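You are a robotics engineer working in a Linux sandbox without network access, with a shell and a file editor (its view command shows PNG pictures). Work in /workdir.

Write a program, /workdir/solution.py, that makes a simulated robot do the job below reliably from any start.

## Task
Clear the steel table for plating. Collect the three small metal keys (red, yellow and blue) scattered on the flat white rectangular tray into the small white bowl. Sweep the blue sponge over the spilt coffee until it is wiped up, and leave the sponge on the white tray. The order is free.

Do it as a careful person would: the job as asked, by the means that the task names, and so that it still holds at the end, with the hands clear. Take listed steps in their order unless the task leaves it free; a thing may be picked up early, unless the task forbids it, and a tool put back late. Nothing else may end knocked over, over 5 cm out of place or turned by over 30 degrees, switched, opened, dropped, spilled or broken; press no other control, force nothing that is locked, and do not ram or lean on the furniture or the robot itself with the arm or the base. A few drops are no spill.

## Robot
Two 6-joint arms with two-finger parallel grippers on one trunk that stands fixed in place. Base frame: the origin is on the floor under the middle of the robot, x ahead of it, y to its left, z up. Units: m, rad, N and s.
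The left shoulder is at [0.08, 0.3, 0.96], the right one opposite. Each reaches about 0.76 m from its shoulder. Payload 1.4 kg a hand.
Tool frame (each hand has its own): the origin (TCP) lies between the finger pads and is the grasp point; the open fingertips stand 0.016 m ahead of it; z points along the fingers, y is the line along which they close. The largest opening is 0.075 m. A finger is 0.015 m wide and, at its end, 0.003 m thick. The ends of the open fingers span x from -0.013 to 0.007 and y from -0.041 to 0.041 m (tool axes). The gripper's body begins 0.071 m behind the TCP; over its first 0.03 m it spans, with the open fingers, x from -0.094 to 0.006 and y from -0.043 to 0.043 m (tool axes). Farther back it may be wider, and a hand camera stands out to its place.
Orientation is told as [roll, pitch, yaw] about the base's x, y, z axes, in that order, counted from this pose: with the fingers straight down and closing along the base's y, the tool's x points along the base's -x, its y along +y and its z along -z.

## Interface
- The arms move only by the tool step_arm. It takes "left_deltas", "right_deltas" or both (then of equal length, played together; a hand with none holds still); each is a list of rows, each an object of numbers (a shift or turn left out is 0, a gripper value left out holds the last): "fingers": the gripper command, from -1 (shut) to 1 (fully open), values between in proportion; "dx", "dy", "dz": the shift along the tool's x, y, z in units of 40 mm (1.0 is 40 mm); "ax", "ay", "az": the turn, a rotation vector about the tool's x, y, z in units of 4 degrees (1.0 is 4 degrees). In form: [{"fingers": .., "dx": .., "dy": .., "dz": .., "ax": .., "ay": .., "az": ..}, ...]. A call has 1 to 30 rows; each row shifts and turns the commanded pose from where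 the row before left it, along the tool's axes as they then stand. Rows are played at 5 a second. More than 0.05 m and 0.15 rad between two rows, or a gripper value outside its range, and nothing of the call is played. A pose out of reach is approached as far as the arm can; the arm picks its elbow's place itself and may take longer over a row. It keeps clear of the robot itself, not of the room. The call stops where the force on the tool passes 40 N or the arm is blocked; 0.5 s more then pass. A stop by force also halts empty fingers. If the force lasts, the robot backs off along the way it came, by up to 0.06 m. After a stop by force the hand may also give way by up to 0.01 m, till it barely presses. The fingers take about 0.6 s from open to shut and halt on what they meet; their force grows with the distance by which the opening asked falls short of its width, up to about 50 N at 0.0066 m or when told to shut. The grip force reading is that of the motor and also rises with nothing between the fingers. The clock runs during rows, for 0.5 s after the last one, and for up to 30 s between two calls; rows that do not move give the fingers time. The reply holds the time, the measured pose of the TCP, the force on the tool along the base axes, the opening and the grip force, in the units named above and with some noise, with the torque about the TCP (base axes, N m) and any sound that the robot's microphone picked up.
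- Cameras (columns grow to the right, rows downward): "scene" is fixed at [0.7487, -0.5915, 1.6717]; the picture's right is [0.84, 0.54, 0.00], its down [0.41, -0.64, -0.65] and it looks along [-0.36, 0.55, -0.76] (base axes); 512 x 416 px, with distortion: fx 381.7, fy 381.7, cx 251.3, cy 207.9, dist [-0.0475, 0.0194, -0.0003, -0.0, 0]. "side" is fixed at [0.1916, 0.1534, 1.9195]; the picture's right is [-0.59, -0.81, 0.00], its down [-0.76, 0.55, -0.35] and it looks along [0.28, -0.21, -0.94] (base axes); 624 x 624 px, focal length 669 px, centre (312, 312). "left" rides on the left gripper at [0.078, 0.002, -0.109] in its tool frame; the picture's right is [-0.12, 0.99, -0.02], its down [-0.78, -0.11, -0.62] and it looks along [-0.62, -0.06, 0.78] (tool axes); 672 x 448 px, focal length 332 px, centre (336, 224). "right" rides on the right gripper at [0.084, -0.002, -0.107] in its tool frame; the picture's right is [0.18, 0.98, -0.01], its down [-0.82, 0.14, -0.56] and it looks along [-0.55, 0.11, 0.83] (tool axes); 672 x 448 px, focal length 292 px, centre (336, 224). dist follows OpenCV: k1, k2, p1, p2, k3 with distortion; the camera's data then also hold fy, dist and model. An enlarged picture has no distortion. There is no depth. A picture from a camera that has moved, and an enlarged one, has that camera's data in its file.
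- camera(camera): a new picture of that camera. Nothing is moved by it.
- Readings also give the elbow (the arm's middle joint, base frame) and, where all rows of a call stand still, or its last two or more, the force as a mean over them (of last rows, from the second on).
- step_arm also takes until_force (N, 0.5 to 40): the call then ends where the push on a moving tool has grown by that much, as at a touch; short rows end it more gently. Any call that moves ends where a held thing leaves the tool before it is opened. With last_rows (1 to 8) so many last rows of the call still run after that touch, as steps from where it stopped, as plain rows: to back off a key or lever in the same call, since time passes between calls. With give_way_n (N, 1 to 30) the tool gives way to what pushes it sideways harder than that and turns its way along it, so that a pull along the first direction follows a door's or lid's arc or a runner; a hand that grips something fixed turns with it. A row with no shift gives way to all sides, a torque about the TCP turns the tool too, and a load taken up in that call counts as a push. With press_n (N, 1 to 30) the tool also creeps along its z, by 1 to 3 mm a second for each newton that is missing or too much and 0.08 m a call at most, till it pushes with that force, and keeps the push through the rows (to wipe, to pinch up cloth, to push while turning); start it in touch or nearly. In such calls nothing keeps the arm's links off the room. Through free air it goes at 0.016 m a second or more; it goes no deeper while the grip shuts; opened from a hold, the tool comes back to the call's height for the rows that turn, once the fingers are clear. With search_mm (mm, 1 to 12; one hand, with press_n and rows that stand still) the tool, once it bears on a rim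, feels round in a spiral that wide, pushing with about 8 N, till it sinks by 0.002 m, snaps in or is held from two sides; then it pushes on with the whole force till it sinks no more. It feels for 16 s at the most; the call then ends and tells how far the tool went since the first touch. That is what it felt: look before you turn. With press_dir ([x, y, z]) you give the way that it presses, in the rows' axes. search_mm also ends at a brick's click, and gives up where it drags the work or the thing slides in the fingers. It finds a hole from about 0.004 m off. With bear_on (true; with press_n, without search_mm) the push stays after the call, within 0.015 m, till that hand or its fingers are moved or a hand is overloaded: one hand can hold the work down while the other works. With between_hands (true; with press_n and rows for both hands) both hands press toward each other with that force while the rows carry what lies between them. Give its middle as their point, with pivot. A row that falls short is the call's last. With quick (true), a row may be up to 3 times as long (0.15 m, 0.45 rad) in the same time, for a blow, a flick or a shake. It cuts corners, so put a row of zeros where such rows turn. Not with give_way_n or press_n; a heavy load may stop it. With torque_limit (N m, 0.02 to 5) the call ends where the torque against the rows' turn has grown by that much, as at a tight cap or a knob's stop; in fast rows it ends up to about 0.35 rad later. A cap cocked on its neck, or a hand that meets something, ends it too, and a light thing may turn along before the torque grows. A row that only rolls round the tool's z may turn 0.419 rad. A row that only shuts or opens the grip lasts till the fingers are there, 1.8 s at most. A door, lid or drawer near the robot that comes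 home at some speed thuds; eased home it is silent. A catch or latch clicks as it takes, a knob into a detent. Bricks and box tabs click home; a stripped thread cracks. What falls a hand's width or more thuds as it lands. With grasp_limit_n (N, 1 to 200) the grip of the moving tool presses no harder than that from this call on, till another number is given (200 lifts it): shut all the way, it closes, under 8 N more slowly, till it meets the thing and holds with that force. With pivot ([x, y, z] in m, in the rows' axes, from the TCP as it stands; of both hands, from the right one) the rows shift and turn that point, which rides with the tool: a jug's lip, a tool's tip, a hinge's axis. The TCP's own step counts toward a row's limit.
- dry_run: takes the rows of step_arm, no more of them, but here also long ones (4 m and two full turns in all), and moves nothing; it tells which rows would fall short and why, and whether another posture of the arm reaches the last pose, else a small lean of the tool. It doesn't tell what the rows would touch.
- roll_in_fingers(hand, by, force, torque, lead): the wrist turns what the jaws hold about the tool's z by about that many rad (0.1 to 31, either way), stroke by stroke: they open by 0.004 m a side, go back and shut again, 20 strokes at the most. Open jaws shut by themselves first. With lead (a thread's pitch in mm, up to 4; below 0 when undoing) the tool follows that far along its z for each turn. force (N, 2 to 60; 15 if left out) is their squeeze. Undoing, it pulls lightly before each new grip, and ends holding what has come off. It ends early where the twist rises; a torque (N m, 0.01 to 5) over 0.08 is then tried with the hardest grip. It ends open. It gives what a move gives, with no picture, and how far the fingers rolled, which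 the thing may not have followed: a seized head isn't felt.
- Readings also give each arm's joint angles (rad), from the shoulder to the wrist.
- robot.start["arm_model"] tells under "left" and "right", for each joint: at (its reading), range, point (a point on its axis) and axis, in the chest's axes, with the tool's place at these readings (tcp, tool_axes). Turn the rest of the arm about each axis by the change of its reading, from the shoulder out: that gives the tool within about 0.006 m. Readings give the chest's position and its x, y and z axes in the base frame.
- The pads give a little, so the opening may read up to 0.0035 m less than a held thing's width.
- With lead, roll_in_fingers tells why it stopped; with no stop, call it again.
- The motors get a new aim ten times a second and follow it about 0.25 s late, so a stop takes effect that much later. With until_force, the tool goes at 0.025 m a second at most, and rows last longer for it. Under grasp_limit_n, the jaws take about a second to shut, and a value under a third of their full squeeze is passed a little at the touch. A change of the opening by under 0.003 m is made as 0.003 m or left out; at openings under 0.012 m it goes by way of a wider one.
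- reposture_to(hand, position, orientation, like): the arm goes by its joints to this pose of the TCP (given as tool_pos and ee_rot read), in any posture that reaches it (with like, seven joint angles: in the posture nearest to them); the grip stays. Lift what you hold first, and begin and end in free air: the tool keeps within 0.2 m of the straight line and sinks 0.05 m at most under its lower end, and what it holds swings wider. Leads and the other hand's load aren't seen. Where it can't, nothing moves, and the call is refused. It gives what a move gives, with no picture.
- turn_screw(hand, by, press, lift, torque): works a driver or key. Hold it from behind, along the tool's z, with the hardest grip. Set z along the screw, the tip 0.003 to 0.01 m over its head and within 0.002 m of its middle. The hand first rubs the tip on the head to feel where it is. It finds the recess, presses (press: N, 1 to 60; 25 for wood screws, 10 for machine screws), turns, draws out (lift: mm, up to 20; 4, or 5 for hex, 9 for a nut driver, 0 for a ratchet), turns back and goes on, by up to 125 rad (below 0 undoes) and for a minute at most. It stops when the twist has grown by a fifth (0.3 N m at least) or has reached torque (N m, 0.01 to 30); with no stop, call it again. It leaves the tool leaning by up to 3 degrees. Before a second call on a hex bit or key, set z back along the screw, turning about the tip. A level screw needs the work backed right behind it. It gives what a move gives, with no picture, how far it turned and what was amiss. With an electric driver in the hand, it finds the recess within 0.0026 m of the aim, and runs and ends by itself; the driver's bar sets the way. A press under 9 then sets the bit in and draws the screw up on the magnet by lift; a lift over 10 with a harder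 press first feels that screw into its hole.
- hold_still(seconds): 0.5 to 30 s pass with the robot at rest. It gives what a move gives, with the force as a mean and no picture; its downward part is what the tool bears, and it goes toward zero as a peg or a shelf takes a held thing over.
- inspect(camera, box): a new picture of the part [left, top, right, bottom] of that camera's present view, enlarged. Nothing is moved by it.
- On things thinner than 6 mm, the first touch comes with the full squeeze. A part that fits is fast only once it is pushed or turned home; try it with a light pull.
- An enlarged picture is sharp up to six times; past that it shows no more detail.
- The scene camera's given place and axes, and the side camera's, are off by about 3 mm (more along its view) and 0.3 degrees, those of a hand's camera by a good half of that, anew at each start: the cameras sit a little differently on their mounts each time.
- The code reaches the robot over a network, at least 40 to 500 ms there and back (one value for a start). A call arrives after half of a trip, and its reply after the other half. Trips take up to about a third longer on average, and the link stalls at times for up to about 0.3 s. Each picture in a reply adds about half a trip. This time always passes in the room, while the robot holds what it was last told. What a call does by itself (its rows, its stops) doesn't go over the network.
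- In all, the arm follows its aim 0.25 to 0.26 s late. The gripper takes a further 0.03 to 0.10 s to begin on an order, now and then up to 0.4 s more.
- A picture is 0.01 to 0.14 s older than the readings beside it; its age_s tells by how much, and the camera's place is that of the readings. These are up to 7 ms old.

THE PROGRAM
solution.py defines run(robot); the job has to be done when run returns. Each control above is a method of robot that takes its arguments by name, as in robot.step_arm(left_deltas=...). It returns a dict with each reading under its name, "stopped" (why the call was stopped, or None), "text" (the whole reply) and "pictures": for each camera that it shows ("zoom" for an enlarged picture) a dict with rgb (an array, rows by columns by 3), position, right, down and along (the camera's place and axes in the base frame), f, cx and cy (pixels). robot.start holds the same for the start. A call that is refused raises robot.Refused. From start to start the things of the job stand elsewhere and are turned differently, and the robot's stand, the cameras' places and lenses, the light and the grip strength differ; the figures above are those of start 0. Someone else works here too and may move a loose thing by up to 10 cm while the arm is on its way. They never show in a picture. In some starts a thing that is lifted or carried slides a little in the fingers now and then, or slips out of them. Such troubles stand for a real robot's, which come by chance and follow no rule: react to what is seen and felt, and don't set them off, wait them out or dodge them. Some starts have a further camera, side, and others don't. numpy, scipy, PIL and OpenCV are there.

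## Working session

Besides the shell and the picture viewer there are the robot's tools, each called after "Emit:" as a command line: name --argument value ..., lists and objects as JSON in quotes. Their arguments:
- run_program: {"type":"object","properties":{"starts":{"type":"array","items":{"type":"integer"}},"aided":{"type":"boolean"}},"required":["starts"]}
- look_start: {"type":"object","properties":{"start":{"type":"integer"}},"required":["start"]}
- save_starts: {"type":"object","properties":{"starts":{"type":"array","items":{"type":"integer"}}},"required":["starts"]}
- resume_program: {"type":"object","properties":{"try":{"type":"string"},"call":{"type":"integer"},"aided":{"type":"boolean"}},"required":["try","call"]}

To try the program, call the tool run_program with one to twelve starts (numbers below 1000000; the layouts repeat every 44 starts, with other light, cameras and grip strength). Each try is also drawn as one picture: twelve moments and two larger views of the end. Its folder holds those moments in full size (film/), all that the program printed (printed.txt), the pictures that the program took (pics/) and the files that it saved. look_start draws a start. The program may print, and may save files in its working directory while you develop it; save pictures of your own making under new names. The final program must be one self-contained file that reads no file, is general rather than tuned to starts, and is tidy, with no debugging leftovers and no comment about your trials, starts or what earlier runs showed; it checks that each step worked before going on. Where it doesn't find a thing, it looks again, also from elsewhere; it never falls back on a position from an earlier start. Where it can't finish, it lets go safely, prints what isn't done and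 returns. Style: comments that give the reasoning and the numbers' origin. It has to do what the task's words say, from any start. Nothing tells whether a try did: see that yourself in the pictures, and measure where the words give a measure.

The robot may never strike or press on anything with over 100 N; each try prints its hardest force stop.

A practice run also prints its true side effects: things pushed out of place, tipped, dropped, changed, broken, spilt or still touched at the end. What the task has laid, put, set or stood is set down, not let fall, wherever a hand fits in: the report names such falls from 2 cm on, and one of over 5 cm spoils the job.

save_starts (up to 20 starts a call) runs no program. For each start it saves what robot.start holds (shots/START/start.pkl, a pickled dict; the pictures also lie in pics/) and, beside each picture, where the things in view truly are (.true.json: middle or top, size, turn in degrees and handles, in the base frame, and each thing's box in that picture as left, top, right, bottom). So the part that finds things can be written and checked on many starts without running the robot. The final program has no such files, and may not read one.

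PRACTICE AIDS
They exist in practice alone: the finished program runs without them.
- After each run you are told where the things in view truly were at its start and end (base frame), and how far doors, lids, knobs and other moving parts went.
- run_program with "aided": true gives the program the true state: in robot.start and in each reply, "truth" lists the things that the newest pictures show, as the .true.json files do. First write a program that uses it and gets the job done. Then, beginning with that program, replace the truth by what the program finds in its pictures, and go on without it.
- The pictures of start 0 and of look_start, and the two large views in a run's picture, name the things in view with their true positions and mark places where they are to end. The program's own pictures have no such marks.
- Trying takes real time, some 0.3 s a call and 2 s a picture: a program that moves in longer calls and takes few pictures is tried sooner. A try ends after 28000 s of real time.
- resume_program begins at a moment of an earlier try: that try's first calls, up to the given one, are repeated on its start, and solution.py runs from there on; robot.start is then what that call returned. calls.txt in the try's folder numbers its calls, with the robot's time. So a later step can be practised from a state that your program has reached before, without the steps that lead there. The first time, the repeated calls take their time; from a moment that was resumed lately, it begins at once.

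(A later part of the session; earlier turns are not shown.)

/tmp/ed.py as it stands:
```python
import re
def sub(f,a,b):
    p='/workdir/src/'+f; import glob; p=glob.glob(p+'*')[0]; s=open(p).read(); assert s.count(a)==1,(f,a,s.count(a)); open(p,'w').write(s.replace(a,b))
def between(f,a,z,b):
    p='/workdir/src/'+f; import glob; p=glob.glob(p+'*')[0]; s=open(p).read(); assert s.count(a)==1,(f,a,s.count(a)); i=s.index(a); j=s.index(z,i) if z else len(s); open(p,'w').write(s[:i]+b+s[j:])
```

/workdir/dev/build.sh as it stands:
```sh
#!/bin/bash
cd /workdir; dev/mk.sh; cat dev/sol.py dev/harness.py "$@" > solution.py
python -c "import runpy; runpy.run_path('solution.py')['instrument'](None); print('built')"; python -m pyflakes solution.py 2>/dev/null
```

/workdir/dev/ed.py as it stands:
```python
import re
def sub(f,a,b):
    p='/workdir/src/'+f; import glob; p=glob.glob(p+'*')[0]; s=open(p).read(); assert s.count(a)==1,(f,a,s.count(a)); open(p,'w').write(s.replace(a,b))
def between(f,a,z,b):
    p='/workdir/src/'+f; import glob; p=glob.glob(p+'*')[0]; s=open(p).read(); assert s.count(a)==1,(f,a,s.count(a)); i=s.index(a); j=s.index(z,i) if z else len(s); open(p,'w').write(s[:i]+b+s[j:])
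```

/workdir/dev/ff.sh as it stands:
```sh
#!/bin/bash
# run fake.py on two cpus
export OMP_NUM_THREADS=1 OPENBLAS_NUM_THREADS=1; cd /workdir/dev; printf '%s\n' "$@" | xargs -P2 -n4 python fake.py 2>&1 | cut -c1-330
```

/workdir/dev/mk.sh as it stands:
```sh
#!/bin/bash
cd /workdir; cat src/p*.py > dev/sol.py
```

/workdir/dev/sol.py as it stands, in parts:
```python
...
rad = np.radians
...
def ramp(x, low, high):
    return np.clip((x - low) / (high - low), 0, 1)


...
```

```bash
cd /workdir && cat src/p2*.py
```

```text
# ------------------------------------------------------------------ pictures

def ramp(x, low, high):
    return np.clip((x - low) / (high - low), 0, 1)


def white_of(rgb):
    """A camera's colour cast: steel, floor and robot are grey and fill its view."""
    pixels = rgb[::3, ::3].reshape(-1, 3).astype(np.float32)
    top = pixels.max(1)
    grey = pixels[(top > 45) & (top < 248) & (np.ptp(pixels, axis=1) < 0.3 * top)]
    if not len(grey):
        return np.ones(3, np.float32)
    return np.median(grey / grey.mean(1, keepdims=True), 0)


class Picture:
    """One picture with its camera, freed of the colour cast."""

    def __init__(self, camera, data, white):
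        self.camera = camera
        self.p = np.array(data["position"], float)
        self.R = np.stack([data["right"], data["down"], data["along"]], 1)
        self.f = np.array([data["f"], data.get("fy", data["f"])])
        self.centre = np.array([data["cx"], data["cy"]]) - 0.5  # pixel middles
        self.dist = np.array(data.get("dist", np.zeros(5)), float)
        rgb = cv2.GaussianBlur(data["rgb"].astype(np.float32), (0, 0), 0.8)
        # All channels are cut at one level, so that overexposed steel stays grey.
        self.rgb = np.minimum(rgb / white, 255 / white.max()).astype(np.float32)
        self.hue, self.saturation, self.value = cv2.split(
            cv2.cvtColor(self.rgb, cv2.COLOR_RGB2HSV))
        self.clear = np.ones(self.hue.shape, np.float32)  # 0 where the view is blocked

    def project(self, points):
        """Pixels of points, and the pixels per metre at each."""
        d = (points - self.p) @ self.R
        depth = np.maximum(d[..., 2:], 0.005)
        xy = d[..., :2] / depth
        r2 = np.minimum((xy**2).sum(-1, keepdims=True), 1.5)
        xy = xy * (1 + self.dist[0] * r2 + self.dist[1] * r2**2)
        return self.centre + self.f * xy, self.f[0] / depth[..., 0]

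    def tint(self, hue, spread, low, high):
        """From 0 to 1: how far each pixel has this hue, saturated from `low` up."""
        off = np.abs(wrap(self.hue - hue, 360))
        return (ramp(off, spread + 5, spread - 5) * ramp(self.saturation, low, high)
                * ramp(self.value, 20, 40)).astype(np.float32)

    def whiteness(self):
        """From 0 to 1. White things, even in shade, keep a third of the full brightness."""
        return (ramp(self.value, 60, 100) * ramp(self.saturation, 0.35, 0.2)).astype(np.float32)

    def hide(self, corners, radius):
        """Mask the convex hull of balls round these corners."""
        if ((corners - self.p) @ self.R[:, 2]).min() > 0.01:
            pixels, scale = self.project(corners)
            circle = level(np.arange(12) * np.pi / 6)[:, None, :2] * radius
            outline = np.clip(pixels + circle * scale[:, None], -2e4, 2e4).reshape(-1, 2)
            cv2.fillConvexPoly(self.clear, cv2.convexHull(outline.astype(np.int32)), 0)

    def shows(self, points):
        """For each point, whether it is in the frame and not hidden."""
        return sample(self.clear, self.project(np.atleast_2d(points))[0][None])[0] > 0.9


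def sample(image, pixels):
    return cv2.remap(image, np.clip(pixels, -1e4, 1e4).astype(np.float32), None, cv2.INTER_LINEAR)


class TopView:
    """A square of a horizontal plane, resampled from a picture; rows run along x."""

    def __init__(self, picture, centre, radius, step):
        count = int(radius / step)
        ticks = np.arange(-count, count + 1) * step
        x, y = np.meshgrid(ticks, ticks, indexing="ij")
        self.points = centre + np.stack([x, y, 0 * x], -1)
        self.pixels, scale = picture.project(self.points)
        self.blur = np.clip(0.35 * step * scale[count, count], 0.1, 2.0)
        self.clear = sample(picture.clear, self.pixels) > 0.9

    def of(self, image):
        return sample(cv2.GaussianBlur(image, (0, 0), self.blur), self.pixels)


def correlate(image, kernel):
    return cv2.filter2D(image.astype(np.float32), -1, kernel.astype(np.float32),
                        borderType=cv2.BORDER_CONSTANT)


def disc(radius):
    return cv2.getStructuringElement(cv2.MORPH_ELLIPSE, (2 * radius + 1, 2 * radius + 1))


def ring_round(mask, inner, outer):
    mask = mask.astype(np.uint8)
    return cv2.dilate(mask, disc(outer)) > cv2.dilate(mask, disc(inner))


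def peak_along(score):
    """Per row: the place of the highest score, to a fraction of a column, and that score."""
    at = np.clip(score.argmax(1), 1, score.shape[1] - 2)
    a, b, c = (score[np.arange(len(score)), at + k] for k in (-1, 0, 1))
    return at + np.clip(0.5 * (c - a) / np.maximum(2 * b - a - c, 1e-6), -1, 1), b


# -------------------------------------------------------------------- shapes

def box(x, y, z, rounding=0.0):
    """A rounded box: the middles of its eight corner balls, and their radius."""
    spans = [(low + rounding, high - rounding) for low, high in (x, y, z)]
    return np.array(list(itertools.product(*spans))), rounding


def filled(corners, step):
    """Points at most `step` apart throughout a part with eight corners."""
    points = corners.reshape(2, 2, 2, 3)
    for _ in range(3):
        count = int(length(points[1] - points[0]).max() / step) + 2
        points = np.moveaxis(np.linspace(points[0], points[1], count), 0, 2)
    return points.reshape(-1, 3)


class Solid:
    """A coloured thing of convex parts, known by its silhouette."""

    def __init__(self, parts, tints, step, period, roughness, ragged=()):
        self.parts, self.tints, self.ragged = parts, tints, list(ragged)
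        self.step, self.period, self.roughness = step, period, roughness
        self.yaws = np.arange(0, period, rad(7.5))
        self.height = parts[0][0][:, 2].mean()
        self.radius = max(length(c[:, :2]).max() + r for c, r in parts)
        self.points = np.vstack([filled(c + r * np.sign(c - c.mean(0)), self.radius / 8)
                                 for c, r in parts])
        self.width = np.ptp(self.points[:, 1])

    def on_edge(self):
        """The same thing, rolled onto its long narrow side."""
        parts, ragged = ([((c - UP * self.height) @ about(0, np.pi / 2) + UP * self.width / 2, r)
                          for c, r in some] for some in (self.parts, self.ragged))
        return Solid(parts, self.tints, self.step, self.period, self.roughness, ragged)

    def distance(self, local):
        return np.min([length(local - np.clip(local, c.min(0), c.max(0))) - r
                       for c, r in self.parts + self.ragged], 0)

    def layers(self, picture, view):
        return [view.of(picture.tint(*tint)) * view.clear for tint in self.tints]

    def kernels(self, yaw, sight):
        """Per part: its colour inside the silhouette counts for, round it against."""
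        half = int(1.5 * self.radius / self.step) + 6
        masks = []
        for corners, rounding in self.parts:
            points = corners @ about(2, yaw).T
            points = points[:, :2] - (points[:, 2:] - self.height) * sight[:2] / min(sight[2], -0.3)
            cells = np.round(points[:, ::-1] / self.step + half).astype(np.int32)
            mask = np.zeros((2 * half + 1,) * 2, np.uint8)
            cv2.fillConvexPoly(mask, cv2.convexHull(cells), 1)
            masks.append(cv2.dilate(mask, disc(int(rounding / self.step))) > 0)
        rings = [ring_round(mask, 1, 4) & ~np.any(masks, 0) for mask in masks]
        shares = np.sqrt([mask.sum() for mask in masks])
        return [share / shares.sum() * (mask / mask.sum() - ring / ring.sum())
                for share, mask, ring in zip(shares, masks, rings)]

    def silhouette(self, picture, p, R):
        """Points every 2 mm: on the body, in the picture, the way outward, and their part."""
        hulls, found = [], []
        for corners, rounding in self.parts + self.ragged:
            pixels, scale = picture.project(placed(corners, p, R))
            order = cv2.convexHull(pixels.astype(np.float32), returnPoints=False)[:, 0]
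            along = unit(np.roll(pixels[order], -1, 0) - pixels[order])
            normals = np.stack([along[:, 1], -along[:, 0]], 1)
            bounds = (normals * pixels[order]).sum(1) + (rounding + 0.001) * scale[order]
            hulls.append((corners[order], normals, bounds))
        for index, (_, rounding) in enumerate(self.parts):
            corners, normals, _ = hulls[index]
            for a, b, normal in zip(corners, np.roll(corners, -1, 0), normals):
                count = int(length(b - a) / 0.002) + 1
                body = a + (b - a) * (np.arange(count)[:, None] + 0.5) / count
                pixels, scale = picture.project(placed(body, p, R))
                pixels = pixels + normal * rounding * scale[:, None]
                free = np.ones(count, bool)
                for _, other_normals, bounds in hulls[:index] + hulls[index + 1:]:
                    free &= (pixels @ other_normals.T - bounds).max(1) > 1
                found.append((body[free], pixels[free], np.tile(normal, (free.sum(), 1)),
                              np.full(free.sum(), index)))
        return [np.concatenate(column) for column in zip(*found)]

    def inside(self, picture):
        """Per part: how far each pixel has its colour."""
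        return [picture.tint(*tint) for tint in self.tints]

    def edges(self, picture, p, R, reach):
        """Per outline point: how many pixels farther out the picture shows the edge."""
        body, pixels, normals, part = self.silhouette(picture, p, R)
        limit = np.minimum(reach * picture.project(placed(body, p, R))[1] + 2, 60)
        count = int(limit.max()) + 3
        ticks = np.arange(-count, count + 1)
        line = pixels[:, None] + ticks[:, None] * normals[:, None]
        inside = np.choose(part[:, None], [sample(tint, line) for tint in self.inside(picture)])
        rgb, clear = sample(picture.rgb, line), sample(picture.clear, line) > 0.9
        clear = clear[:, :-6] & clear[:, 6:]
        # The edge is the steepest change of colour across which the tint is lost.
        score = length(rgb[:, 4:-2] - rgb[:, 2:-4]) * ramp(inside[:, :-6] - inside[:, 6:], 0, 0.8)
        at, strength = peak_along(score * clear * (np.abs(ticks[3:-3]) < limit[:, None]))
        return body, normals, at + ticks[3], clear[:, count - 3], strength > 3


# A finger as the hand cameras show it, from its tip back. Each row: z, the least and
# the greatest x there, and the thickness.
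FINGER = np.array([(0.016, -0.005, 0.004, 0.002), (-0.012, -0.024, 0.0075, 0.008),
                   (-0.035, -0.040, 0.010, 0.016), (-0.066, -0.062, 0.014, 0.036)])


def finger(side, gap, stations):
    """Corners of one finger in tool axes, at the given rows of FINGER."""
    return np.array([(x, side * (gap / 2 + y), z) for z, back, front, thickness in FINGER[stations]
                     for x in (back, front) for y in (0, thickness)])


class FingerTips(Solid):
    """The dark ends of the two fingers, in tool axes."""

    def __init__(self, gap):
        super().__init__([(finger(side, gap, [0, 1]), 0.0) for side in (-1, 1)], [], 0, 0, 0.0003)

    def inside(self, picture):
        darkest = cv2.erode(picture.value, disc(5))
        return [ramp(picture.value - darkest, 50, 15) * (darkest < 110)] * 2


class Rim:
    """A white thing on bright steel, known by its rim: a rectangle with round corners."""

    def __init__(self, half_x, half_y, corner, wall):
        """`wall` is its section, from the foot up: how far outside the rim, and how high."""
        self.wall, height = np.array(wall), wall[-1][1] + 0.002
        self.core, self.corner = np.array([half_x, half_y]) - corner, corner
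        self.height, self.period = height, np.pi if self.core.any() else rad(1)
        self.yaws = np.arange(0, self.period, rad(2))
        self.radius, self.step, self.roughness = length(self.core) + corner, 0.002, 0.0012
        angles = (np.arange(72) + 0.5) * np.pi / 36
        loop = level(angles) * corner + np.sign(level(angles)) * [*self.core, 0]
        loop = np.vstack([loop, loop[:1]])
        run = np.r_[0, np.cumsum(length(np.diff(loop, axis=0)))]
        ticks = np.linspace(0, run[-1], int(run[-1] / 0.003), endpoint=False)
        self.points = np.stack([np.interp(ticks, run, c) for c in loop.T], 1) + UP * height
        self.normals = np.cross(unit(np.roll(self.points, -1, 0) - np.roll(self.points, 1, 0)), UP)

    def beyond(self, local):
        """How far points lie outside the rim's line, seen from above."""
        d = np.abs(local[..., :2]) - self.core
        return length(np.maximum(d, 0)) + np.minimum(d.max(-1), 0) - self.corner

    def distance(self, local):
        """The room under a flaring wall counts as wall, since the hand comes from above."""
        beyond = self.beyond(local)
        section = np.stack([beyond, np.maximum(local[..., 2], np.interp(beyond, *self.wall.T))], -1)
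        gaps = []
        for start, run in zip(self.wall, np.diff(self.wall, axis=0)):
            along = np.clip((section - start) @ run / (run @ run), 0, 1)
            gaps.append(length(section - start - along[..., None] * run))
        return np.min(gaps, 0) - 0.0025

    def layers(self, picture, view):
        """Directions (as doubled angles) of edges and of thin light lines, faint or strong."""
        shade = np.log(view.of(picture.rgb).mean(2) + 10)
        gx, gy = np.gradient(shade)
        xx, yy, xy = (cv2.Sobel(shade, -1, *order) / 4 for order in ((0, 2), (2, 0), (1, 1)))
        clear = cv2.erode(view.clear.astype(np.uint8), disc(2))
        white = clear * cv2.dilate(view.of(picture.whiteness()), disc(1))
        # The streaks of brushed steel stay under about 1 % and so count for little.
        edge = 0.5 * white / (gx**2 + gy**2 + 0.012**2)
        line = 0.8 * white * (xx + yy < 0) / np.sqrt((xx - yy)**2 + 4 * xy**2 + 0.025**2)
        return [cv2.GaussianBlur(layer, (0, 0), 0.7) for layer in
                ((gx**2 - gy**2) * edge - (xx - yy) * line, 2 * gx * gy * edge - 2 * xy * line)]

    def kernels(self, yaw, sight):
        half = int(self.radius / self.step) + 2
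        cells = np.round((self.points @ about(2, yaw).T)[:, :2] / self.step).astype(int) + half
        angles = 2 * (heading_of(self.normals) + yaw)
        kernels = np.zeros((2, 2 * half + 1, 2 * half + 1))
        for kernel, values in zip(kernels, (np.cos(angles), np.sin(angles))):
            np.add.at(kernel, tuple(cells.T), values / len(cells))
        return kernels

    def edges(self, picture, p, R, reach):
        """As Solid.edges; the rim's top is a line lighter than the shade 3 mm to either side."""
        step, side = 0.0005, 6
        count = int((reach + 0.001) / step) + side
        ticks = np.arange(-count, count + 1) * step
        across = self.points[:, None] + ticks[:, None] * self.normals[:, None]
        line = picture.project(p + across @ R.T)[0]
        shade = cv2.GaussianBlur(np.log(sample(picture.rgb, line).mean(2) + 10), (0, 0), 1.2)
        clear = sample(picture.clear, line) > 0.9
        clear = clear[:, :-2 * side] & clear[:, 2 * side:]
        rises = [np.clip(shade[:, side:-side] - beside, -0.1, 0.1) for beside
                 in (shade[:, :-2 * side], shade[:, 2 * side:])]
        white = sample(picture.whiteness(), line)[:, side:-side]
        score = (rises[0] + rises[1] + 2 * np.minimum(*rises)) * clear * white
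        at, strength = peak_along(cv2.GaussianBlur(score, (7, 1), 1.5))
        along = unit(np.roll(line[:, count], -1, 0) - np.roll(line[:, count], 1, 0))
        normals = np.stack([along[:, 1], -along[:, 0]], 1)
        per_tick = ((line[:, count + 1] - line[:, count]) * normals).sum(1)
        return (self.points, normals, (at + side - count) * per_tick,
                clear[:, count - side], strength > 0.015)


def search(picture, shape, centre, radius, count, apart):
    """The likeliest (score, place, yaw) of a shape standing at the height of `centre`."""
    middle = centre + UP * shape.height
    view = TopView(picture, middle, radius + shape.radius, shape.step)
    layers = shape.layers(picture, view)
    best, best_yaw = np.full(view.clear.shape, -1.0), np.zeros(view.clear.shape)
    for yaw in shape.yaws:
        kernels = shape.kernels(yaw, unit(middle - picture.p))
        weights = np.abs(kernels).sum(0)
        # A thing partly out of view is judged by the share that shows.
        share = np.maximum(correlate(view.clear, weights / weights.sum()), 0.3)
        score = sum(map(correlate, layers, kernels)) / np.sqrt(share)
        best_yaw[score > best] = yaw
        best = np.maximum(best, score)
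    best[length(view.points - middle) > radius] = -1
    found = []
    for _ in range(count):
        cell = np.unravel_index(best.argmax(), best.shape)
        found.append((best[cell], view.points[cell] - UP * shape.height, best_yaw[cell]))
        best[length(view.points - view.points[cell]) < apart] = -1
    return found


class Match:
    """A shape's pose fitted to the edges in one picture (robust Gauss-Newton).

    `spread` is the covariance (shift, then turn) of the first guess. `agrees` is
    the share of the outline in free view that has an edge on it, `quality` the same
    but less where most is hidden or the thing is only a speck of pixels, and `weight`
    the inverse covariance of the pose from this picture alone.
    """

    def __init__(self, picture, shape, p, R, spread, reach=0.008):
        self.shape, prior, moved = shape, np.linalg.inv(spread), np.zeros(6)
        for reach in reach * np.array([1, 0.7, 0.5, 0.35, 0.3]):
            body, normals, miss, shown, found = shape.edges(picture, p, R, reach)
            arms = body @ R.T
            pixels, scale = picture.project(p + arms)
            slope = np.stack([((picture.project(p + arms + d)[0] - pixels) * normals).sum(1)
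                              for d in np.eye(3) * 1e-5], 1) / 1e-5
            J = np.hstack([slope, np.cross(arms, slope)])
            noise = np.hypot(0.7, shape.roughness * length(slope))
            step = np.zeros(6)
            for tolerance in (reach * scale, 0.5 * reach * scale, 3 * noise, 2 * noise, 2 * noise):
                rest = miss - J @ step
                # Neighbouring edge points err together: eight count as one. Shade and
                # blur also swell or shrink the whole outline, which tells no distance.
                w = (shown & found) / (1 + (rest / tolerance)**2)**2 / noise**2 / 8
                swell = 0.6 * noise
                gain = J.T * w - np.outer(J.T @ (w * swell), w * swell) / (1 + w @ swell**2)
                step = np.linalg.solve(gain @ J + prior, gain @ miss - prior @ moved)
            p, R, moved = p + step[:3], turn(step[3:]) @ R, moved + step
        rest = miss - J @ step
        self.p, self.R, self.weight, self.pull = p, R, gain @ J, gain @ rest
        near = np.abs(rest) < 2 * noise + 0.0005 * scale
        self.agrees = (shown & found & near).sum() / max(shown.sum(), 1)
        size = np.sqrt(cv2.contourArea(cv2.convexHull(pixels.astype(np.float32))))
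        self.quality = self.agrees * ramp(shown.mean(), 0, 0.6) * ramp(size, 8, 20)


# ---------------------------------------------------------------- the things

# Sizes in metres, as measured on enlarged pictures. A key's origin lies under the
# middle of its head and its x runs along the blade; the blade's teeth are left out.
# A tint is a hue and its spread in degrees, and the saturations at which it begins
# and is full; the spreads leave room for the shifts of colour and light.
KEY_TINTS = {"red key": (0, 24, 0.25, 0.5), "yellow key": (50, 22, 0.2, 0.5),
             "blue key": (215, 28, 0.3, 0.5)}
BRASS, PALE_BLUE, COFFEE = (45, 25, 0.12, 0.35), (200, 45, 0.05, 0.16), (22, 32, 0.17, 0.33)
KEYS = tuple(KEY_TINTS)
HEAD = np.array([0.045, 0.028, 0.0095])
BLADE_END = 0.0625
KEY_MIDDLE = np.array([0.018, 0, HEAD[2] / 2])
SPONGE = np.array([0.11, 0.07, 0.035])
TRAY_FLOOR = 0.004
KEY_PARTS = [box((-HEAD[0] / 2, HEAD[0] / 2), (-HEAD[1] / 2, HEAD[1] / 2), (0, HEAD[2]), 0.003),
             box((0.02, BLADE_END), (-0.0042, 0.0042), (0.0033, 0.006))]
KEY_TEETH = box((0.034, 0.058), (-0.0068, -0.003), (0.0033, 0.006))
SHAPES = {name: Solid(KEY_PARTS, [tint, BRASS], 0.0015, 2 * np.pi, 0.0003, [KEY_TEETH])
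          for name, tint in KEY_TINTS.items()}
SHAPES["sponge"] = Solid([box((-SPONGE[0] / 2, SPONGE[0] / 2), (-SPONGE[1] / 2, SPONGE[1] / 2),
                              (0, SPONGE[2]), 0.004)], [PALE_BLUE], 0.003, np.pi, 0.0012)
ON_EDGE = {name: shape.on_edge() for name, shape in SHAPES.items()}  # as a fall may leave them
SHAPES["tray"] = Rim(0.098, 0.128, 0.012, [(0, -0.01), (0, 0.01)])
SHAPES["bowl"] = Rim(0.0675, 0.0675, 0.0675,
                     [(-0.0675, 0.005), (-0.034, 0.005), (-0.012, 0.024), (0, 0.054)])


# ---------------------------------------------------------------- the coffee

STAIN_CELL = 0.002  # a stain is kept as points on a grid this fine


def patches(mask):
    count, labels = cv2.connectedComponents(mask.astype(np.uint8))
    return [labels == k for k in range(1, count)]


def stains(picture, centre, radius):
    """Brown patches of 8 to 80 cm2 with bare steel all round, each as an array of points."""
    view = TopView(picture, centre, radius, STAIN_CELL)
    brown = ((view.of(picture.tint(*COFFEE)) > 0.5) & view.clear).astype(np.uint8)
    brown = cv2.morphologyEx(brown, cv2.MORPH_CLOSE, disc(3))  # over the highlights
    brown = cv2.morphologyEx(brown, cv2.MORPH_OPEN, disc(2))
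    saturation, value = view.of(picture.saturation), view.of(picture.value)
    found = []
    for patch in patches(brown):
        if 8e-4 < patch.sum() * STAIN_CELL**2 < 80e-4:
            steel = (saturation < 0.2) & (value > 0.75 * np.median(value[patch])) & view.clear
            if steel[ring_round(patch, 3, 9)].mean() > 0.6:
                found.append(view.points[patch])
    return found


def traces(picture, stain):
    """The points at which a stain still shows, or None if its place is hidden."""
    view = TopView(picture, stain.mean(0), 0.1, STAIN_CELL)
    place = np.zeros(view.clear.shape, np.uint8)
    cells = np.round((stain - view.points[0, 0])[:, :2] / STAIN_CELL).astype(int)
    place[tuple(np.clip(cells, 0, len(place) - 1).T)] = 1
    clear = cv2.erode(view.clear.astype(np.uint8), disc(2)) > 0
    on, beside, around = (mask & clear for mask in (
        ring_round(place == 0, 1, 7), ring_round(place, 1, 7), ring_round(place, 8, 16)))
    if clear[place > 0].mean() < 0.9 or not around.any():
        return None
    rgb = cv2.GaussianBlur(view.of(picture.rgb), (0, 0), 1.0)
    brown = (rgb[..., 0] - rgb[..., 2]) / (rgb[..., 0] + rgb[..., 2] + 30)
    # Standing coffee measures 0.3. Reflections tinge the steel by up to a tenth of that,
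    # but softly, so a far thinner film still shows as a step along the stain's outline.
    spots = (brown > np.percentile(brown[around], 70) + 0.035) & clear
    spots = view.points[spots & (cv2.dilate(place, disc(8)) > 0)]
    if len(spots) * STAIN_CELL**2 > 0.4e-4:
        return spots
    return stain if brown[on].mean() > brown[beside].mean() + 0.004 else stain[:0]
```

```bash
cd /workdir && cat src/p3*.py
```

```text
# -------------------------------------------------------- where everything is

def tool_reading(reply, hand):
    R = Rotation.from_euler("xyz", reply[hand + "_ee_rot"]).as_matrix() @ about(1, np.pi)
    return np.array(reply[hand + "_tool_pos"]), R


def within(frame, pose):
    """A pose in the axes of another."""
    return frame[1].T @ (pose[0] - frame[0]), frame[1].T @ pose[1]


def carried(frame, pose):
    """The reverse of `within`, also for an array of frames."""
    return frame[0] + frame[1] @ pose[0], frame[1] @ pose[1]


def nudged(pose, error):
    return carried(pose, (error[:3], turn(error[3:])))


def difference(a, b):
    return np.r_[a[0] - b[0], turn_vector(a[1] @ b[1].T)]


class Filter:
    """An iterated Kalman filter whose state is made of named parts."""

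    def __init__(self):
        self.slots, self.x, self.P = {}, np.zeros(0), np.zeros((0, 0))

    def __getitem__(self, name):
        return self.x[self.slots[name]]

    def reset(self, name, mean, sigma):
        if name not in self.slots:
            self.slots[name] = slice(len(self.x), len(self.x) + len(sigma))
            self.x, self.P = np.pad(self.x, (0, len(sigma))), np.pad(self.P, (0, len(sigma)))
        slot = self.slots[name]
        self.x[slot], self.P[slot], self.P[:, slot] = mean, 0, 0
        self.loosen(name, sigma)

    def loosen(self, name, sigma):
        self.P[self.slots[name], self.slots[name]] += np.diag(sigma)**2

    def slope(self, function):
        here, columns = function(), []
        for i in range(len(self.x)):
            self.x[i] += 1e-6
            columns.append((function() - here) / 1e-6)
            self.x[i] -= 1e-6
        return here, np.stack(columns, 1)

    def update(self, miss, weight, pull=0.0, gate=np.inf):
        """Bring miss() toward zero, unless that takes more than `gate` standard deviations."""
        before = self.x.copy()
        for _ in range(3):
            rest, H = self.slope(miss)
            spread = H @ self.P @ H.T
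            damping = np.linalg.inv(np.eye(len(H)) + weight @ spread)
            push = damping @ (pull - weight @ (rest + H @ (before - self.x)))
            self.x = before + self.P @ H.T @ push
        if push @ spread @ push > gate**2:
            self.x = before
            return False
        self.P = self.P - self.P @ H.T @ damping @ weight @ H @ self.P
        self.P = (self.P + self.P.T) / 2
        return True


# Standard deviations of the x, y, height, two tilts and yaw of a thing newly found:
# when it lies flat, and when it may rest on a rim or on another thing.
FLAT = np.array([0.05, 0.05, 0.0003, 0.003, 0.003, 0.5])
ASLANT = np.array([0.05, 0.05, 0.005, 0.08, 0.08, 0.5])
# What play in the joints adds to a hand's pose from one move to the next.
PLAY = np.r_[[0.0008] * 3, [rad(0.25)] * 3]
LINK_RADIUS = 0.055  # encloses a link of an arm, with its motors


class World(Filter):
    """The table's height, the things, and the errors of both arms and of all cameras.

    A hand is up to 15 mm and 7 degrees from where its motors say, far too much for a
    key. Every thing seen in any picture corrects one common estimate, so each arm is
    calibrated by its own camera as it works.
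    """

    def __init__(self, start):
        super().__init__()
        self.kinematics = {hand: Kinematics(start, hand) for hand in HANDS}
        self.white = {name: white_of(data["rgb"]) for name, data in start["pictures"].items()}
        self.cameras = {name: Picture(name, data, self.white[name])
                        for name, data in start["pictures"].items()}
        self.mounts = {name: (picture.p, picture.R) for name, picture in self.cameras.items()}
        self.fixed = [name for name in ("scene", "side") if name in self.cameras]
        self.joints, self.gap, self.squeeze = {}, {}, {}
        self.shapes = dict(SHAPES)
        self.standing = set()  # the things whose place on the table or the tray is known
        self.load = {}  # per hand: the thing that it holds, and its pose in the tool's axes
        self.read(start)
        # A kitchen table's height is only the first guess.
        self.reset("table", 0.88, [0.02])
        # The cameras and hands start with the errors that the robot's data sheet gives.
        for name in self.cameras:
            share = 0.6 if name in HANDS else 1.0
            self.reset((name, "mount"), 0, share * np.r_[0.0035, 0.0035, 0.007, [rad(0.35)] * 3])
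        for hand in HANDS:
            self.mounts[hand] = within(tool_reading(start, hand), self.mounts[hand])
            self.reset((hand, "joints"), 0, rad([1, 1, 1.5, 3, 3, 3]))
            self.reset((hand, "foot"), 0, [0.01] * 3)
            self.reset((hand, "tool"), 0, [0.002] * 3 + [rad(0.3)] * 3)
            self.reset((hand, "play"), 0, PLAY)

    def read(self, reply):
        for hand in HANDS:
            self.joints[hand] = self.kinematics[hand].joints(*tool_reading(reply, hand))
            self.gap[hand] = reply[hand + "_finger_gap"]
            self.squeeze[hand] = reply[hand + "_finger_force"]

    @property
    def table(self):
        return self["table"][0]

    def tool(self, hand, q=None):
        """The true tool pose at these motor angles (the present ones if left out)."""
        q = self.joints[hand] if q is None else q
        p, R = self.kinematics[hand].pose(q + self[hand, "joints"])
        return nudged((p + self[hand, "foot"], R), self[hand, "tool"] + self[hand, "play"])

    def motors(self, hand, p, R, spare=0.06):
        """The motor angles for true tool poses, and whether `spare` rad remain at each joint."""
        p, R = nudged((p, R), -self[hand, "tool"] - self[hand, "play"])
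        arm = self.kinematics[hand]
        q = arm.joints(p - self[hand, "foot"], R) - self[hand, "joints"]
        return q, ((q > arm.low + spare) & (q < arm.high - spare)).all(-1)

    def camera_pose(self, name):
        mount = nudged(self.mounts[name], self[name, "mount"])
        return carried(self.tool(name), mount) if name in HANDS else mount

    def pose(self, name):
        x, y, z, roll, pitch, yaw = self[name]
        return np.array([x, y, z + self.table]), turn([roll, pitch, 0]) @ about(2, yaw)

    def upright(self, name):
        return self.place(name), about(2, self[name][5])

    def place(self, name):
        return self.pose(name)[0]

    def floor(self, p):
        """The point under p on the tray, or beside the tray on the table."""
        on_tray = "tray" in self.standing and self.beyond("tray", p) < 0
        return np.array([p[0], p[1], self.table + TRAY_FLOOR * on_tray])

    def put(self, name, p, yaw):
        """Begin a thing's estimate anew. A key or the sponge may lie aslant on another thing."""
        loose = isinstance(SHAPES[name], Solid)
        p = self.floor(p) if loose else np.r_[p[:2], self.table]
        points = placed(self.shapes[name].points, p, about(2, yaw))
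        aslant = loose and self.clearance(points[None], name)[0] < 0.001
        self.reset(name, [*(p - UP * self.table), 0, 0, yaw], ASLANT if aslant else FLAT)

    def clearance(self, points, but):
        """Per set of points: its least distance from the things on the table, but for one."""
        gaps = [np.ones(len(points))]
        for name in self.standing - {but}:
            p, R = self.pose(name)
            if length(points[:, 0] - p).min() < SHAPES[name].radius + 0.25:
                gaps.append(self.shapes[name].distance((points - p) @ R).min(1))
        return np.min(gaps, 0)

    def beyond(self, name, points):
        """How far points lie outside the rim of the tray or the bowl."""
        p, R = self.pose(name)
        return SHAPES[name].beyond((points - p) @ R)

    def hand_parts(self, hand, gap):
        """Convex parts of a hand, by their corners in tool axes."""
        parts = [finger(side, gap, [k, k + 1]) for k in range(3) for side in (-1, 1)]
        x, y, z = self.mounts[hand][0]
        camera = box((x - 0.012, x + 0.026), (y - 0.016, y + 0.016), (z - 0.03, z + 0.006))
        stalk = box((-0.02, x), (y - 0.014, y + 0.014), (z - 0.025, z))
        rail = box((-0.094, 0.01), np.array([-1, 1]) * max(0.048, gap / 2 + 0.036), (-0.1, -0.066))
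        motor = box((-0.076, -0.012), (-0.032, 0.032), (-0.19, -0.1))
        return parts + [corners for corners, _ in (rail, motor, stalk, camera)]

    def aim(self, picture, at=None):
        """Give a picture its estimated pose, and mask what the robot and its loads hide.

        If the thing that it is aimed at lies behind the bowl, the bowl is masked too.
        """
        picture.p, picture.R = self.camera_pose(picture.camera)
        picture.clear[:] = 1
        if at and "bowl" in self.standing:
            to_thing, to_bowl = (length((self.place(n) - picture.p)[:2]) for n in (at, "bowl"))
            if to_thing > to_bowl:
                rim = SHAPES["bowl"].points
                picture.hide(placed(np.vstack([rim, rim * [0.5, 0.5, 0]]), *self.pose("bowl")), 0)
        for hand in HANDS:
            tool, margin = self.tool(hand), 0.002 if hand == picture.camera else 0.008
            parts = [(placed(corners, *tool), margin)
                     for corners in self.hand_parts(hand, self.gap[hand])]
            if hand in self.load:
                name, grip = self.load[hand]
                parts += [(placed(corners, *carried(tool, grip)), rounding + 0.004)
                          for corners, rounding in self.shapes[name].parts]
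            chain = self.kinematics[hand].chain(self.joints[hand] + self[hand, "joints"])
            parts += [(chain[k:k + 2], LINK_RADIUS) for k in range(len(chain) - 1)]
            for part in parts:
                picture.hide(*part)
        return picture

    def seen_from(self, picture, pose):
        """Where a pose would seem to be, to a picture that keeps its present aim."""
        return carried((picture.p, picture.R), within(self.camera_pose(picture.camera), pose))

    def find(self, picture, name, radius):
        """The best match of a thing within `radius` of its last place, if it is a good one."""
        pose = self.pose(name)
        self.aim(picture, name)
        H = self.slope(lambda: difference(self.seen_from(picture, self.pose(name)), pose))[1]
        spread = H @ self.P @ H.T
        radius += 3 * np.sqrt(min(np.trace(spread[:3, :3]), 0.02**2))
        # An unsure camera may show the thing larger or smaller: try it in steps of 12 %.
        rung = 0.12 * abs(picture.p[2] - pose[0][2])
        rungs = min(int(3 * np.sqrt(spread[2, 2]) / rung), 4)
        spread += np.diag(FLAT)**2
        best = Match(picture, self.shapes[name], *pose, spread)
        # Only a fall sets a thing on edge, and seldom: that has to match better by a margin.
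        lay_flat = name in self.standing and self.shapes[name] is SHAPES[name]
        for shape, margin in ((SHAPES[name], 0), (None if lay_flat else ON_EDGE.get(name), 0.12)):
            if shape and best.quality < 0.85:
                found = [hit for k in range(-rungs, rungs + 1) for hit
                         in search(picture, shape, pose[0] + UP * k * rung, radius, 3, 0.012)]
                least = max(best.quality, 0.6) + margin
                for score, p, yaw in sorted(found, key=lambda hit: -hit[0])[:4]:
                    match = score > 0.25 and Match(picture, shape, p, about(2, yaw), spread)
                    if match and match.quality > max(least, best.quality):
                        best = match
        return best if best.quality > 0.6 else None

    def see(self, picture, name, radius=0.12):
        """Correct the estimate by one thing in one picture; gives the match's quality, or 0.

        The search covers the 10 cm by which someone may have moved the thing.
        """
        match = self.find(picture, name, radius)
        if match is None:
            return 0
        yaw, period = heading_of(match.R[:, 0]), SHAPES[name].period
        self[name][5] += period * np.round((yaw - self[name][5]) / period)

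        def miss():
            return difference(self.seen_from(picture, self.pose(name)), (match.p, match.R))

        if not (name in self.standing and match.shape is self.shapes[name]
                and self.update(miss, match.weight, match.pull, gate=4.5)):
            # The thing is new, or no error of arm or camera explains this: it has been moved.
            # That takes a better match, the more so if it overrules a known place far away.
            jump = name in self.standing and length((match.p - self.place(name))[:2]) > 0.025
            if match.quality < (0.8 if jump else 0.7):
                return 0
            self.shapes[name] = match.shape
            self.put(name, match.p, yaw)
            if not self.update(miss, match.weight, match.pull, gate=6):
                return 0
        self.standing.add(name)
        return match.quality

    def gone(self, picture, name):
        """Whether a picture shows the place of a key or the sponge, and not its colour there."""
        points = placed(filled(self.shapes[name].parts[0][0], 0.005), *self.pose(name))
        shown = self.aim(picture, name).shows(points)
        tint = sample(SHAPES[name].inside(picture)[0], picture.project(points)[0][None])[0]
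        return shown.mean() > 0.4 and tint[shown].mean() < 0.3

    def see_fingers(self, picture):
        """The fingertips in a hand's own picture tell how its camera sits on its bracket."""
        hand = picture.camera
        picture.p, picture.R = self.camera_pose(hand)
        picture.clear[:] = 1
        match = Match(picture, FingerTips(self.gap[hand]), *self.tool(hand),
                      np.diag([0.002] * 3 + [0.003] * 3)**2, reach=0.005)
        if match.agrees > 0.5:
            self.update(lambda: difference(self.seen_from(picture, self.tool(hand)),
                                           (match.p, match.R)),
                        match.weight / 4, match.pull / 4, gate=4.5)
```

```bash
cd /workdir && cp -r src /tmp/src_v6 && cd dev && python - <<'EOF'
from ed import sub
sub('p6','''    cost = (rise / 0.003 + 5 * ramp(height, 0.045, 0.055) + (short / 0.014)**2
            + (slant / rad(22))**2)
''','''    cost = (rise / 0.003 + 5 * ramp(height, 0.045, 0.055) + 8 * (height > 0.056)
            + (short / 0.014)**2 + (slant / rad(22))**2)
''')
sub('p7','RAKING = 13 ','RAKING = 15 ')
EOF
./mk.sh; time ./ff.sh 131 43 26 27 226 37 41 1
```

```text
226 Rr g19 c4.7 t40 >B 8,44,s18| Lb g4 c1.1 t43 >T 13| Rb g6 c3.4 t45 >B 8,45,s0| Ry RAKE 50 c6.7| Ry g9 c3.3 t43 >B 8,42,s17| Ls g c2.0 t45 >T 24| 234s+15
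37 Rr g13 c3.8 t43 >B 0,44,s8| Ly g8 c2.0 t38 >T 22| Ry g6 c2.5 t45 >B 0,40,s0| Rb RAKE 50 c6.6| Rb g9 c2.6 t43 >B 8,42,s17| Ls g c0.6 t40 >T 23| 240s+17
41 Rb g7 c2.9 t40 >B 8,28,s20| Ly g0 c0.6 t35 >T 14| Ry g2 c2.1 t40 >B 0,35,s15| Lr RAKE 80 c5.3| Rr g9 c3.7 t40 >B 0,42,s10| Ls g c0.4 t35 >T 27| 237s+17
1 Ry g1 c2.1 t30 >B 8,44,s25| Rb g5 c1.6 t40 >B 0,45,s10| Rr g13 c3.6 t43 >B 16,47,s13| Ls g c1.8 t43 >T 18| 190s+12
131 Ry g10 c3.2 t43 >B 24,55,s24| Lb g4 c1.0 t40 >T 12| Rb g10 c3.0 t43 >B 16,66,s22| Rr RAKE 60 c8.1| Rr g12 c3.5 t40 >B 16,69,s24| Ls g c0.8 t45 >T 24| 244s+24
43 Ry g13 c4.2 t43 >B 16,50,s16| Lb g0 c0.8 t35 >T 23| Rb g9 c3.5 t43 >B 8,45,s21| Lr g6 c2.8 t45 >T 23| Rr g9 c2.8 t40 >B 8,52,s23| Ls g c0.4 t28 >T 25| 247s+31
26 Rb g1 c1.5 t45 >B 8,44,s16| Ry g5 c2.8 t45 >B 8,45,s19| Lr g2 c1.4 t43 >T 22| Rr g6 c1.5 t40 >B 8,52,s15| Ls g c1.7 t45 >T 22| 215s+13
27 Rr g13 c4.7 t45 >B 0,44,s0| Lb g0 c0.7 t38 >T 17| Rb g19 c5.6 t43 >B 8,35,s15| Ly RAKE 70 c4.8| Ry g9 c4.1 t45 >B 8,42,s5| Ls g c0.4 t35 >T 26| 242s+35
real	1m44.455s
user	2m42.035s
sys	0m2.503s
```

```bash
cd /workdir && cat dev/harness.py dev/trace.py dev/tr.sh dev/exp_noside.py; cat dev/verify.py; ls; ls tries 2>/dev/null | tail -3
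```

```text
# ===== development harness
import pickle, traceback, time as _time
np.set_printoptions(precision=1, suppress=True, linewidth=200, floatmode='fixed')
NAMES={'red key':'van key','yellow key':'gas key','blue key':'gate key','sponge':'blue sponge','tray':'flat white tray','bowl':'soup bowl'}
def true(T,n):
    t=T[NAMES[n]]; c=np.array(t['centre']); zt=T['flat white tray']['foot_top_z'][0]
    if 'key' in n:
        a=rad(t['yaw']+90); return c-level(a)*.02-UP*.0045,a
    if n=='sponge':
        k=np.array(t['corners']); return np.r_[c[:2],zt],heading_of(k[0]-k[3]+k[1]-k[2])
    return np.r_[c[:2],zt],rad(t['yaw'])*(n=='tray')
class Rec:
    def __init__(s,robot):
        s._r=robot; s.start=robot.start; s.Refused=robot.Refused; s.log=[]; s.T={}; s.keep('start',{},robot.start); s.f=open('trace.txt','w')
    def keep(s,name,kw,r):
        for t in r.get('truth',[]): s.T[t['name']]=t
        r=dict(r); r['pictures']={c:dict(d,rgb=cv2.imencode('.png',d['rgb'])[1]) for c,d in r.get('pictures',{}).items()}
        s.log.append((name,kw,r))
    def say(s,*a): print(len(s.log)-1,*a,file=s.f,flush=True)
    def __getattr__(s,name):
        def call(**kw):
            r=getattr(s._r,name)(**kw); s.keep(name,kw,r); return r
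        return call
    def save(s): pickle.dump(s.log,open('log.pkl','wb'))
def _wrap(cls,name,after=None,before=None):
    f=getattr(cls,name)
    def g(self,*a,**k):
        if before: before(self,*a)
        r=f(self,*a,**k)
        if after: after(self,r,*a)
        return r
    setattr(cls,name,g)
def instrument(R):
    def state(arm,tag):
        w=arm.world; R.say(tag,arm.hand[0],'r %.3f tilt %.0f'%(arm.radial(arm.pose()[0])[0],np.degrees(np.arccos(-arm.pose()[1][2,2]))),'lag',arm.lag()*1e3,'low %.1f gap %.1f F %.0f'%(arm.lowest()*1e3,w.gap[arm.hand]*1e3,w.squeeze[arm.hand]))
    _wrap(World,'find',lambda w,m,pic,n,r:R.say('   find',pic.camera,n,'%.2f'%m.quality if m else '--',(m.p-w.place(n))*1e3 if m else ''))
    _wrap(World,'put',None,lambda w,n,p,*a:R.say('   put',n,p*1e3,'MOVED %.0f'%(1e3*length((p-w.place(n))[:2])) if n in w.standing else ''))
    _wrap(Arm,'settle',lambda a,r,*_:state(a,'  settled'))
    _wrap(Arm,'touch_down',lambda a,r,g:state(a,'  touch %.1f'%(r*1e3)))
    _wrap(Arm,'set_gap',lambda a,r,g:state(a,'  set_gap'))
    _wrap(Eyes,'in_bowl',lambda e,r,k,p:R.say('  in_bowl',k,p.camera,r))
    _wrap(Eyes,'hunt',lambda e,r,n,*a:R.say('hunt',n,r))
    _wrap(Job,'approach',lambda j,r,a,n,*_:R.say('approach',a.hand,n,'cost %.1f'%r[0].cost,r[0].label,r[0].gap))
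    _wrap(Job,'coffee_left',lambda j,r:R.say('coffee_left',len(r)*.04))
    _wrap(Job,'find_coffee',lambda j,r:R.say('coffee',r.mean(0)*1e3,len(r)*.04))
    for n in ('set_on_tray','put_in_bowl','scrub','clear_hands','locate_keys','rake_key','put_back','review'): _wrap(Job,n,None,lambda j,*a,n=n:R.say(n,'cpu %.0f'%_time.process_time()))
def run(robot):
    R=Rec(robot); instrument(R)
    import builtins
    def pr(*a,**k):
        builtins.print(*[str(x).replace("Setback: the ","")[:48] for x in a],**k,**({} if k else dict(end=" "))) if not k else builtins.print(*a,**k)
        if not k: R.say('PRINT',*a)
    globals()['print']=pr
    try: Job(R).do()
    except Exception: R.say(traceback.format_exc()); print(traceback.format_exc()[-200:])
    finally: R.save()
#!/bin/bash
for s in "$@"; do echo == $s; grep -v "find .* \(1.00\|0.[89].\) \[ *-\?[0-4]\.. *-\?[0-4]\.. *-\?[0-4]\..\]" /workdir/runs/$s/trace.txt | awk '$1>14' | cut -c1-110; done

_run=run
def run(robot):
    robot.start['pictures'].pop('side',None)
    _run(robot)
# per try: coffee before | after (fixed camera) | after (hand) | the same, brown enhanced | bowl | tray
from t1 import *
import json,glob
S=150
def pic(f):
    d=json.load(open(f[:-4]+'.json')); d['rgb']=cv2.imread(f)[...,::-1].copy(); p=Picture(f.split('_')[-1][:-4],d,white_of(d['rgb'])); p.raw=d['rgb']; return p
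def top(p,c): v=TopView(p,c,.085,.001); return cv2.resize(v.of(p.raw),(S,S)),v.clear.mean()
def sq(im):
    h,w=im.shape[:2]; m=min(h,w); return cv2.resize(im[(h-m)//2:(h+m)//2,(w-m)//2:(w+m)//2],(S,S),interpolation=cv2.INTER_AREA)
rows=[]
for run in sys.argv[1:]:
    D='/workdir/runs/'+run+'/pics/'; F=sorted(glob.glob(D+'*.png'),key=lambda f:int(f.split('/')[-1].split('_')[0]))
    best=None
    for f in F[:14]:
        p=pic(f)
        if p.camera in HANDS: continue
        for s in stains(p,np.array([.6,.28,.88]),.22):
            if best is None or len(s)>1.15*len(best[0]): best=s,p
    c=best[0].mean(0); ims=[top(best[1],c)[0]]
    # the last hand picture that looks at the coffee's place from near
    for k in range(len(F)-1,0,-1):
        if 'left' in F[k]:
            p=pic(F[k])
            if length((p.p-c)[:2])<.33 and top(p,c)[1]>.9: break
    z=pic(F[k-1]); h=top(p,c)[0]; ims+=[top(z,c)[0],h]
    im=cv2.GaussianBlur(h.astype(np.float32),(0,0),2.5); b=(im[...,0]-im[...,2])/(im[...,0]+im[...,2]+30); b-=np.median(b)
    ims.append(cv2.applyColorMap(np.clip(128+b/0.05*128,0,255).astype(np.uint8),cv2.COLORMAP_JET)[...,::-1])
    Z=[f for f in F[k:] if 'zoom' in f]
    ims+=[sq(pic(Z[0]).raw),sq(pic(Z[-1]).raw)] if Z else [0*h,0*h]
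    r=np.ascontiguousarray(np.hstack(ims)); cv2.putText(r,run.split('start')[1],(3,16),0,.6,(255,0,255),2); rows.append(r)
if len(rows)>6:
    rows+=[0*rows[0]]*(len(rows)%2); n=len(rows)//2; im=np.hstack([np.vstack(rows[:n]),np.vstack(rows[n:])])
else: im=np.vstack(rows)
cv2.imwrite('/workdir/view/z.png',im[...,::-1])
__pycache__
dev
pics
runs
shots
solution.py
src
start0
view
```

```bash
cd /workdir && ls runs | tail -14; cd dev && PYTHONPATH=.:$PYTHONPATH python verify.py $(ls ../runs | grep '^019' | grep -v png) 2>&1 | tail -3; cd ..; dev/build.sh dev/trace.py
```

```text
018_start73
018_start74
019_start32
019_start33
019_start34
019_start35
019_start36
019_start37
019_start38
019_start39
019_start40
019_start41
019_start42
019_start43
built
```

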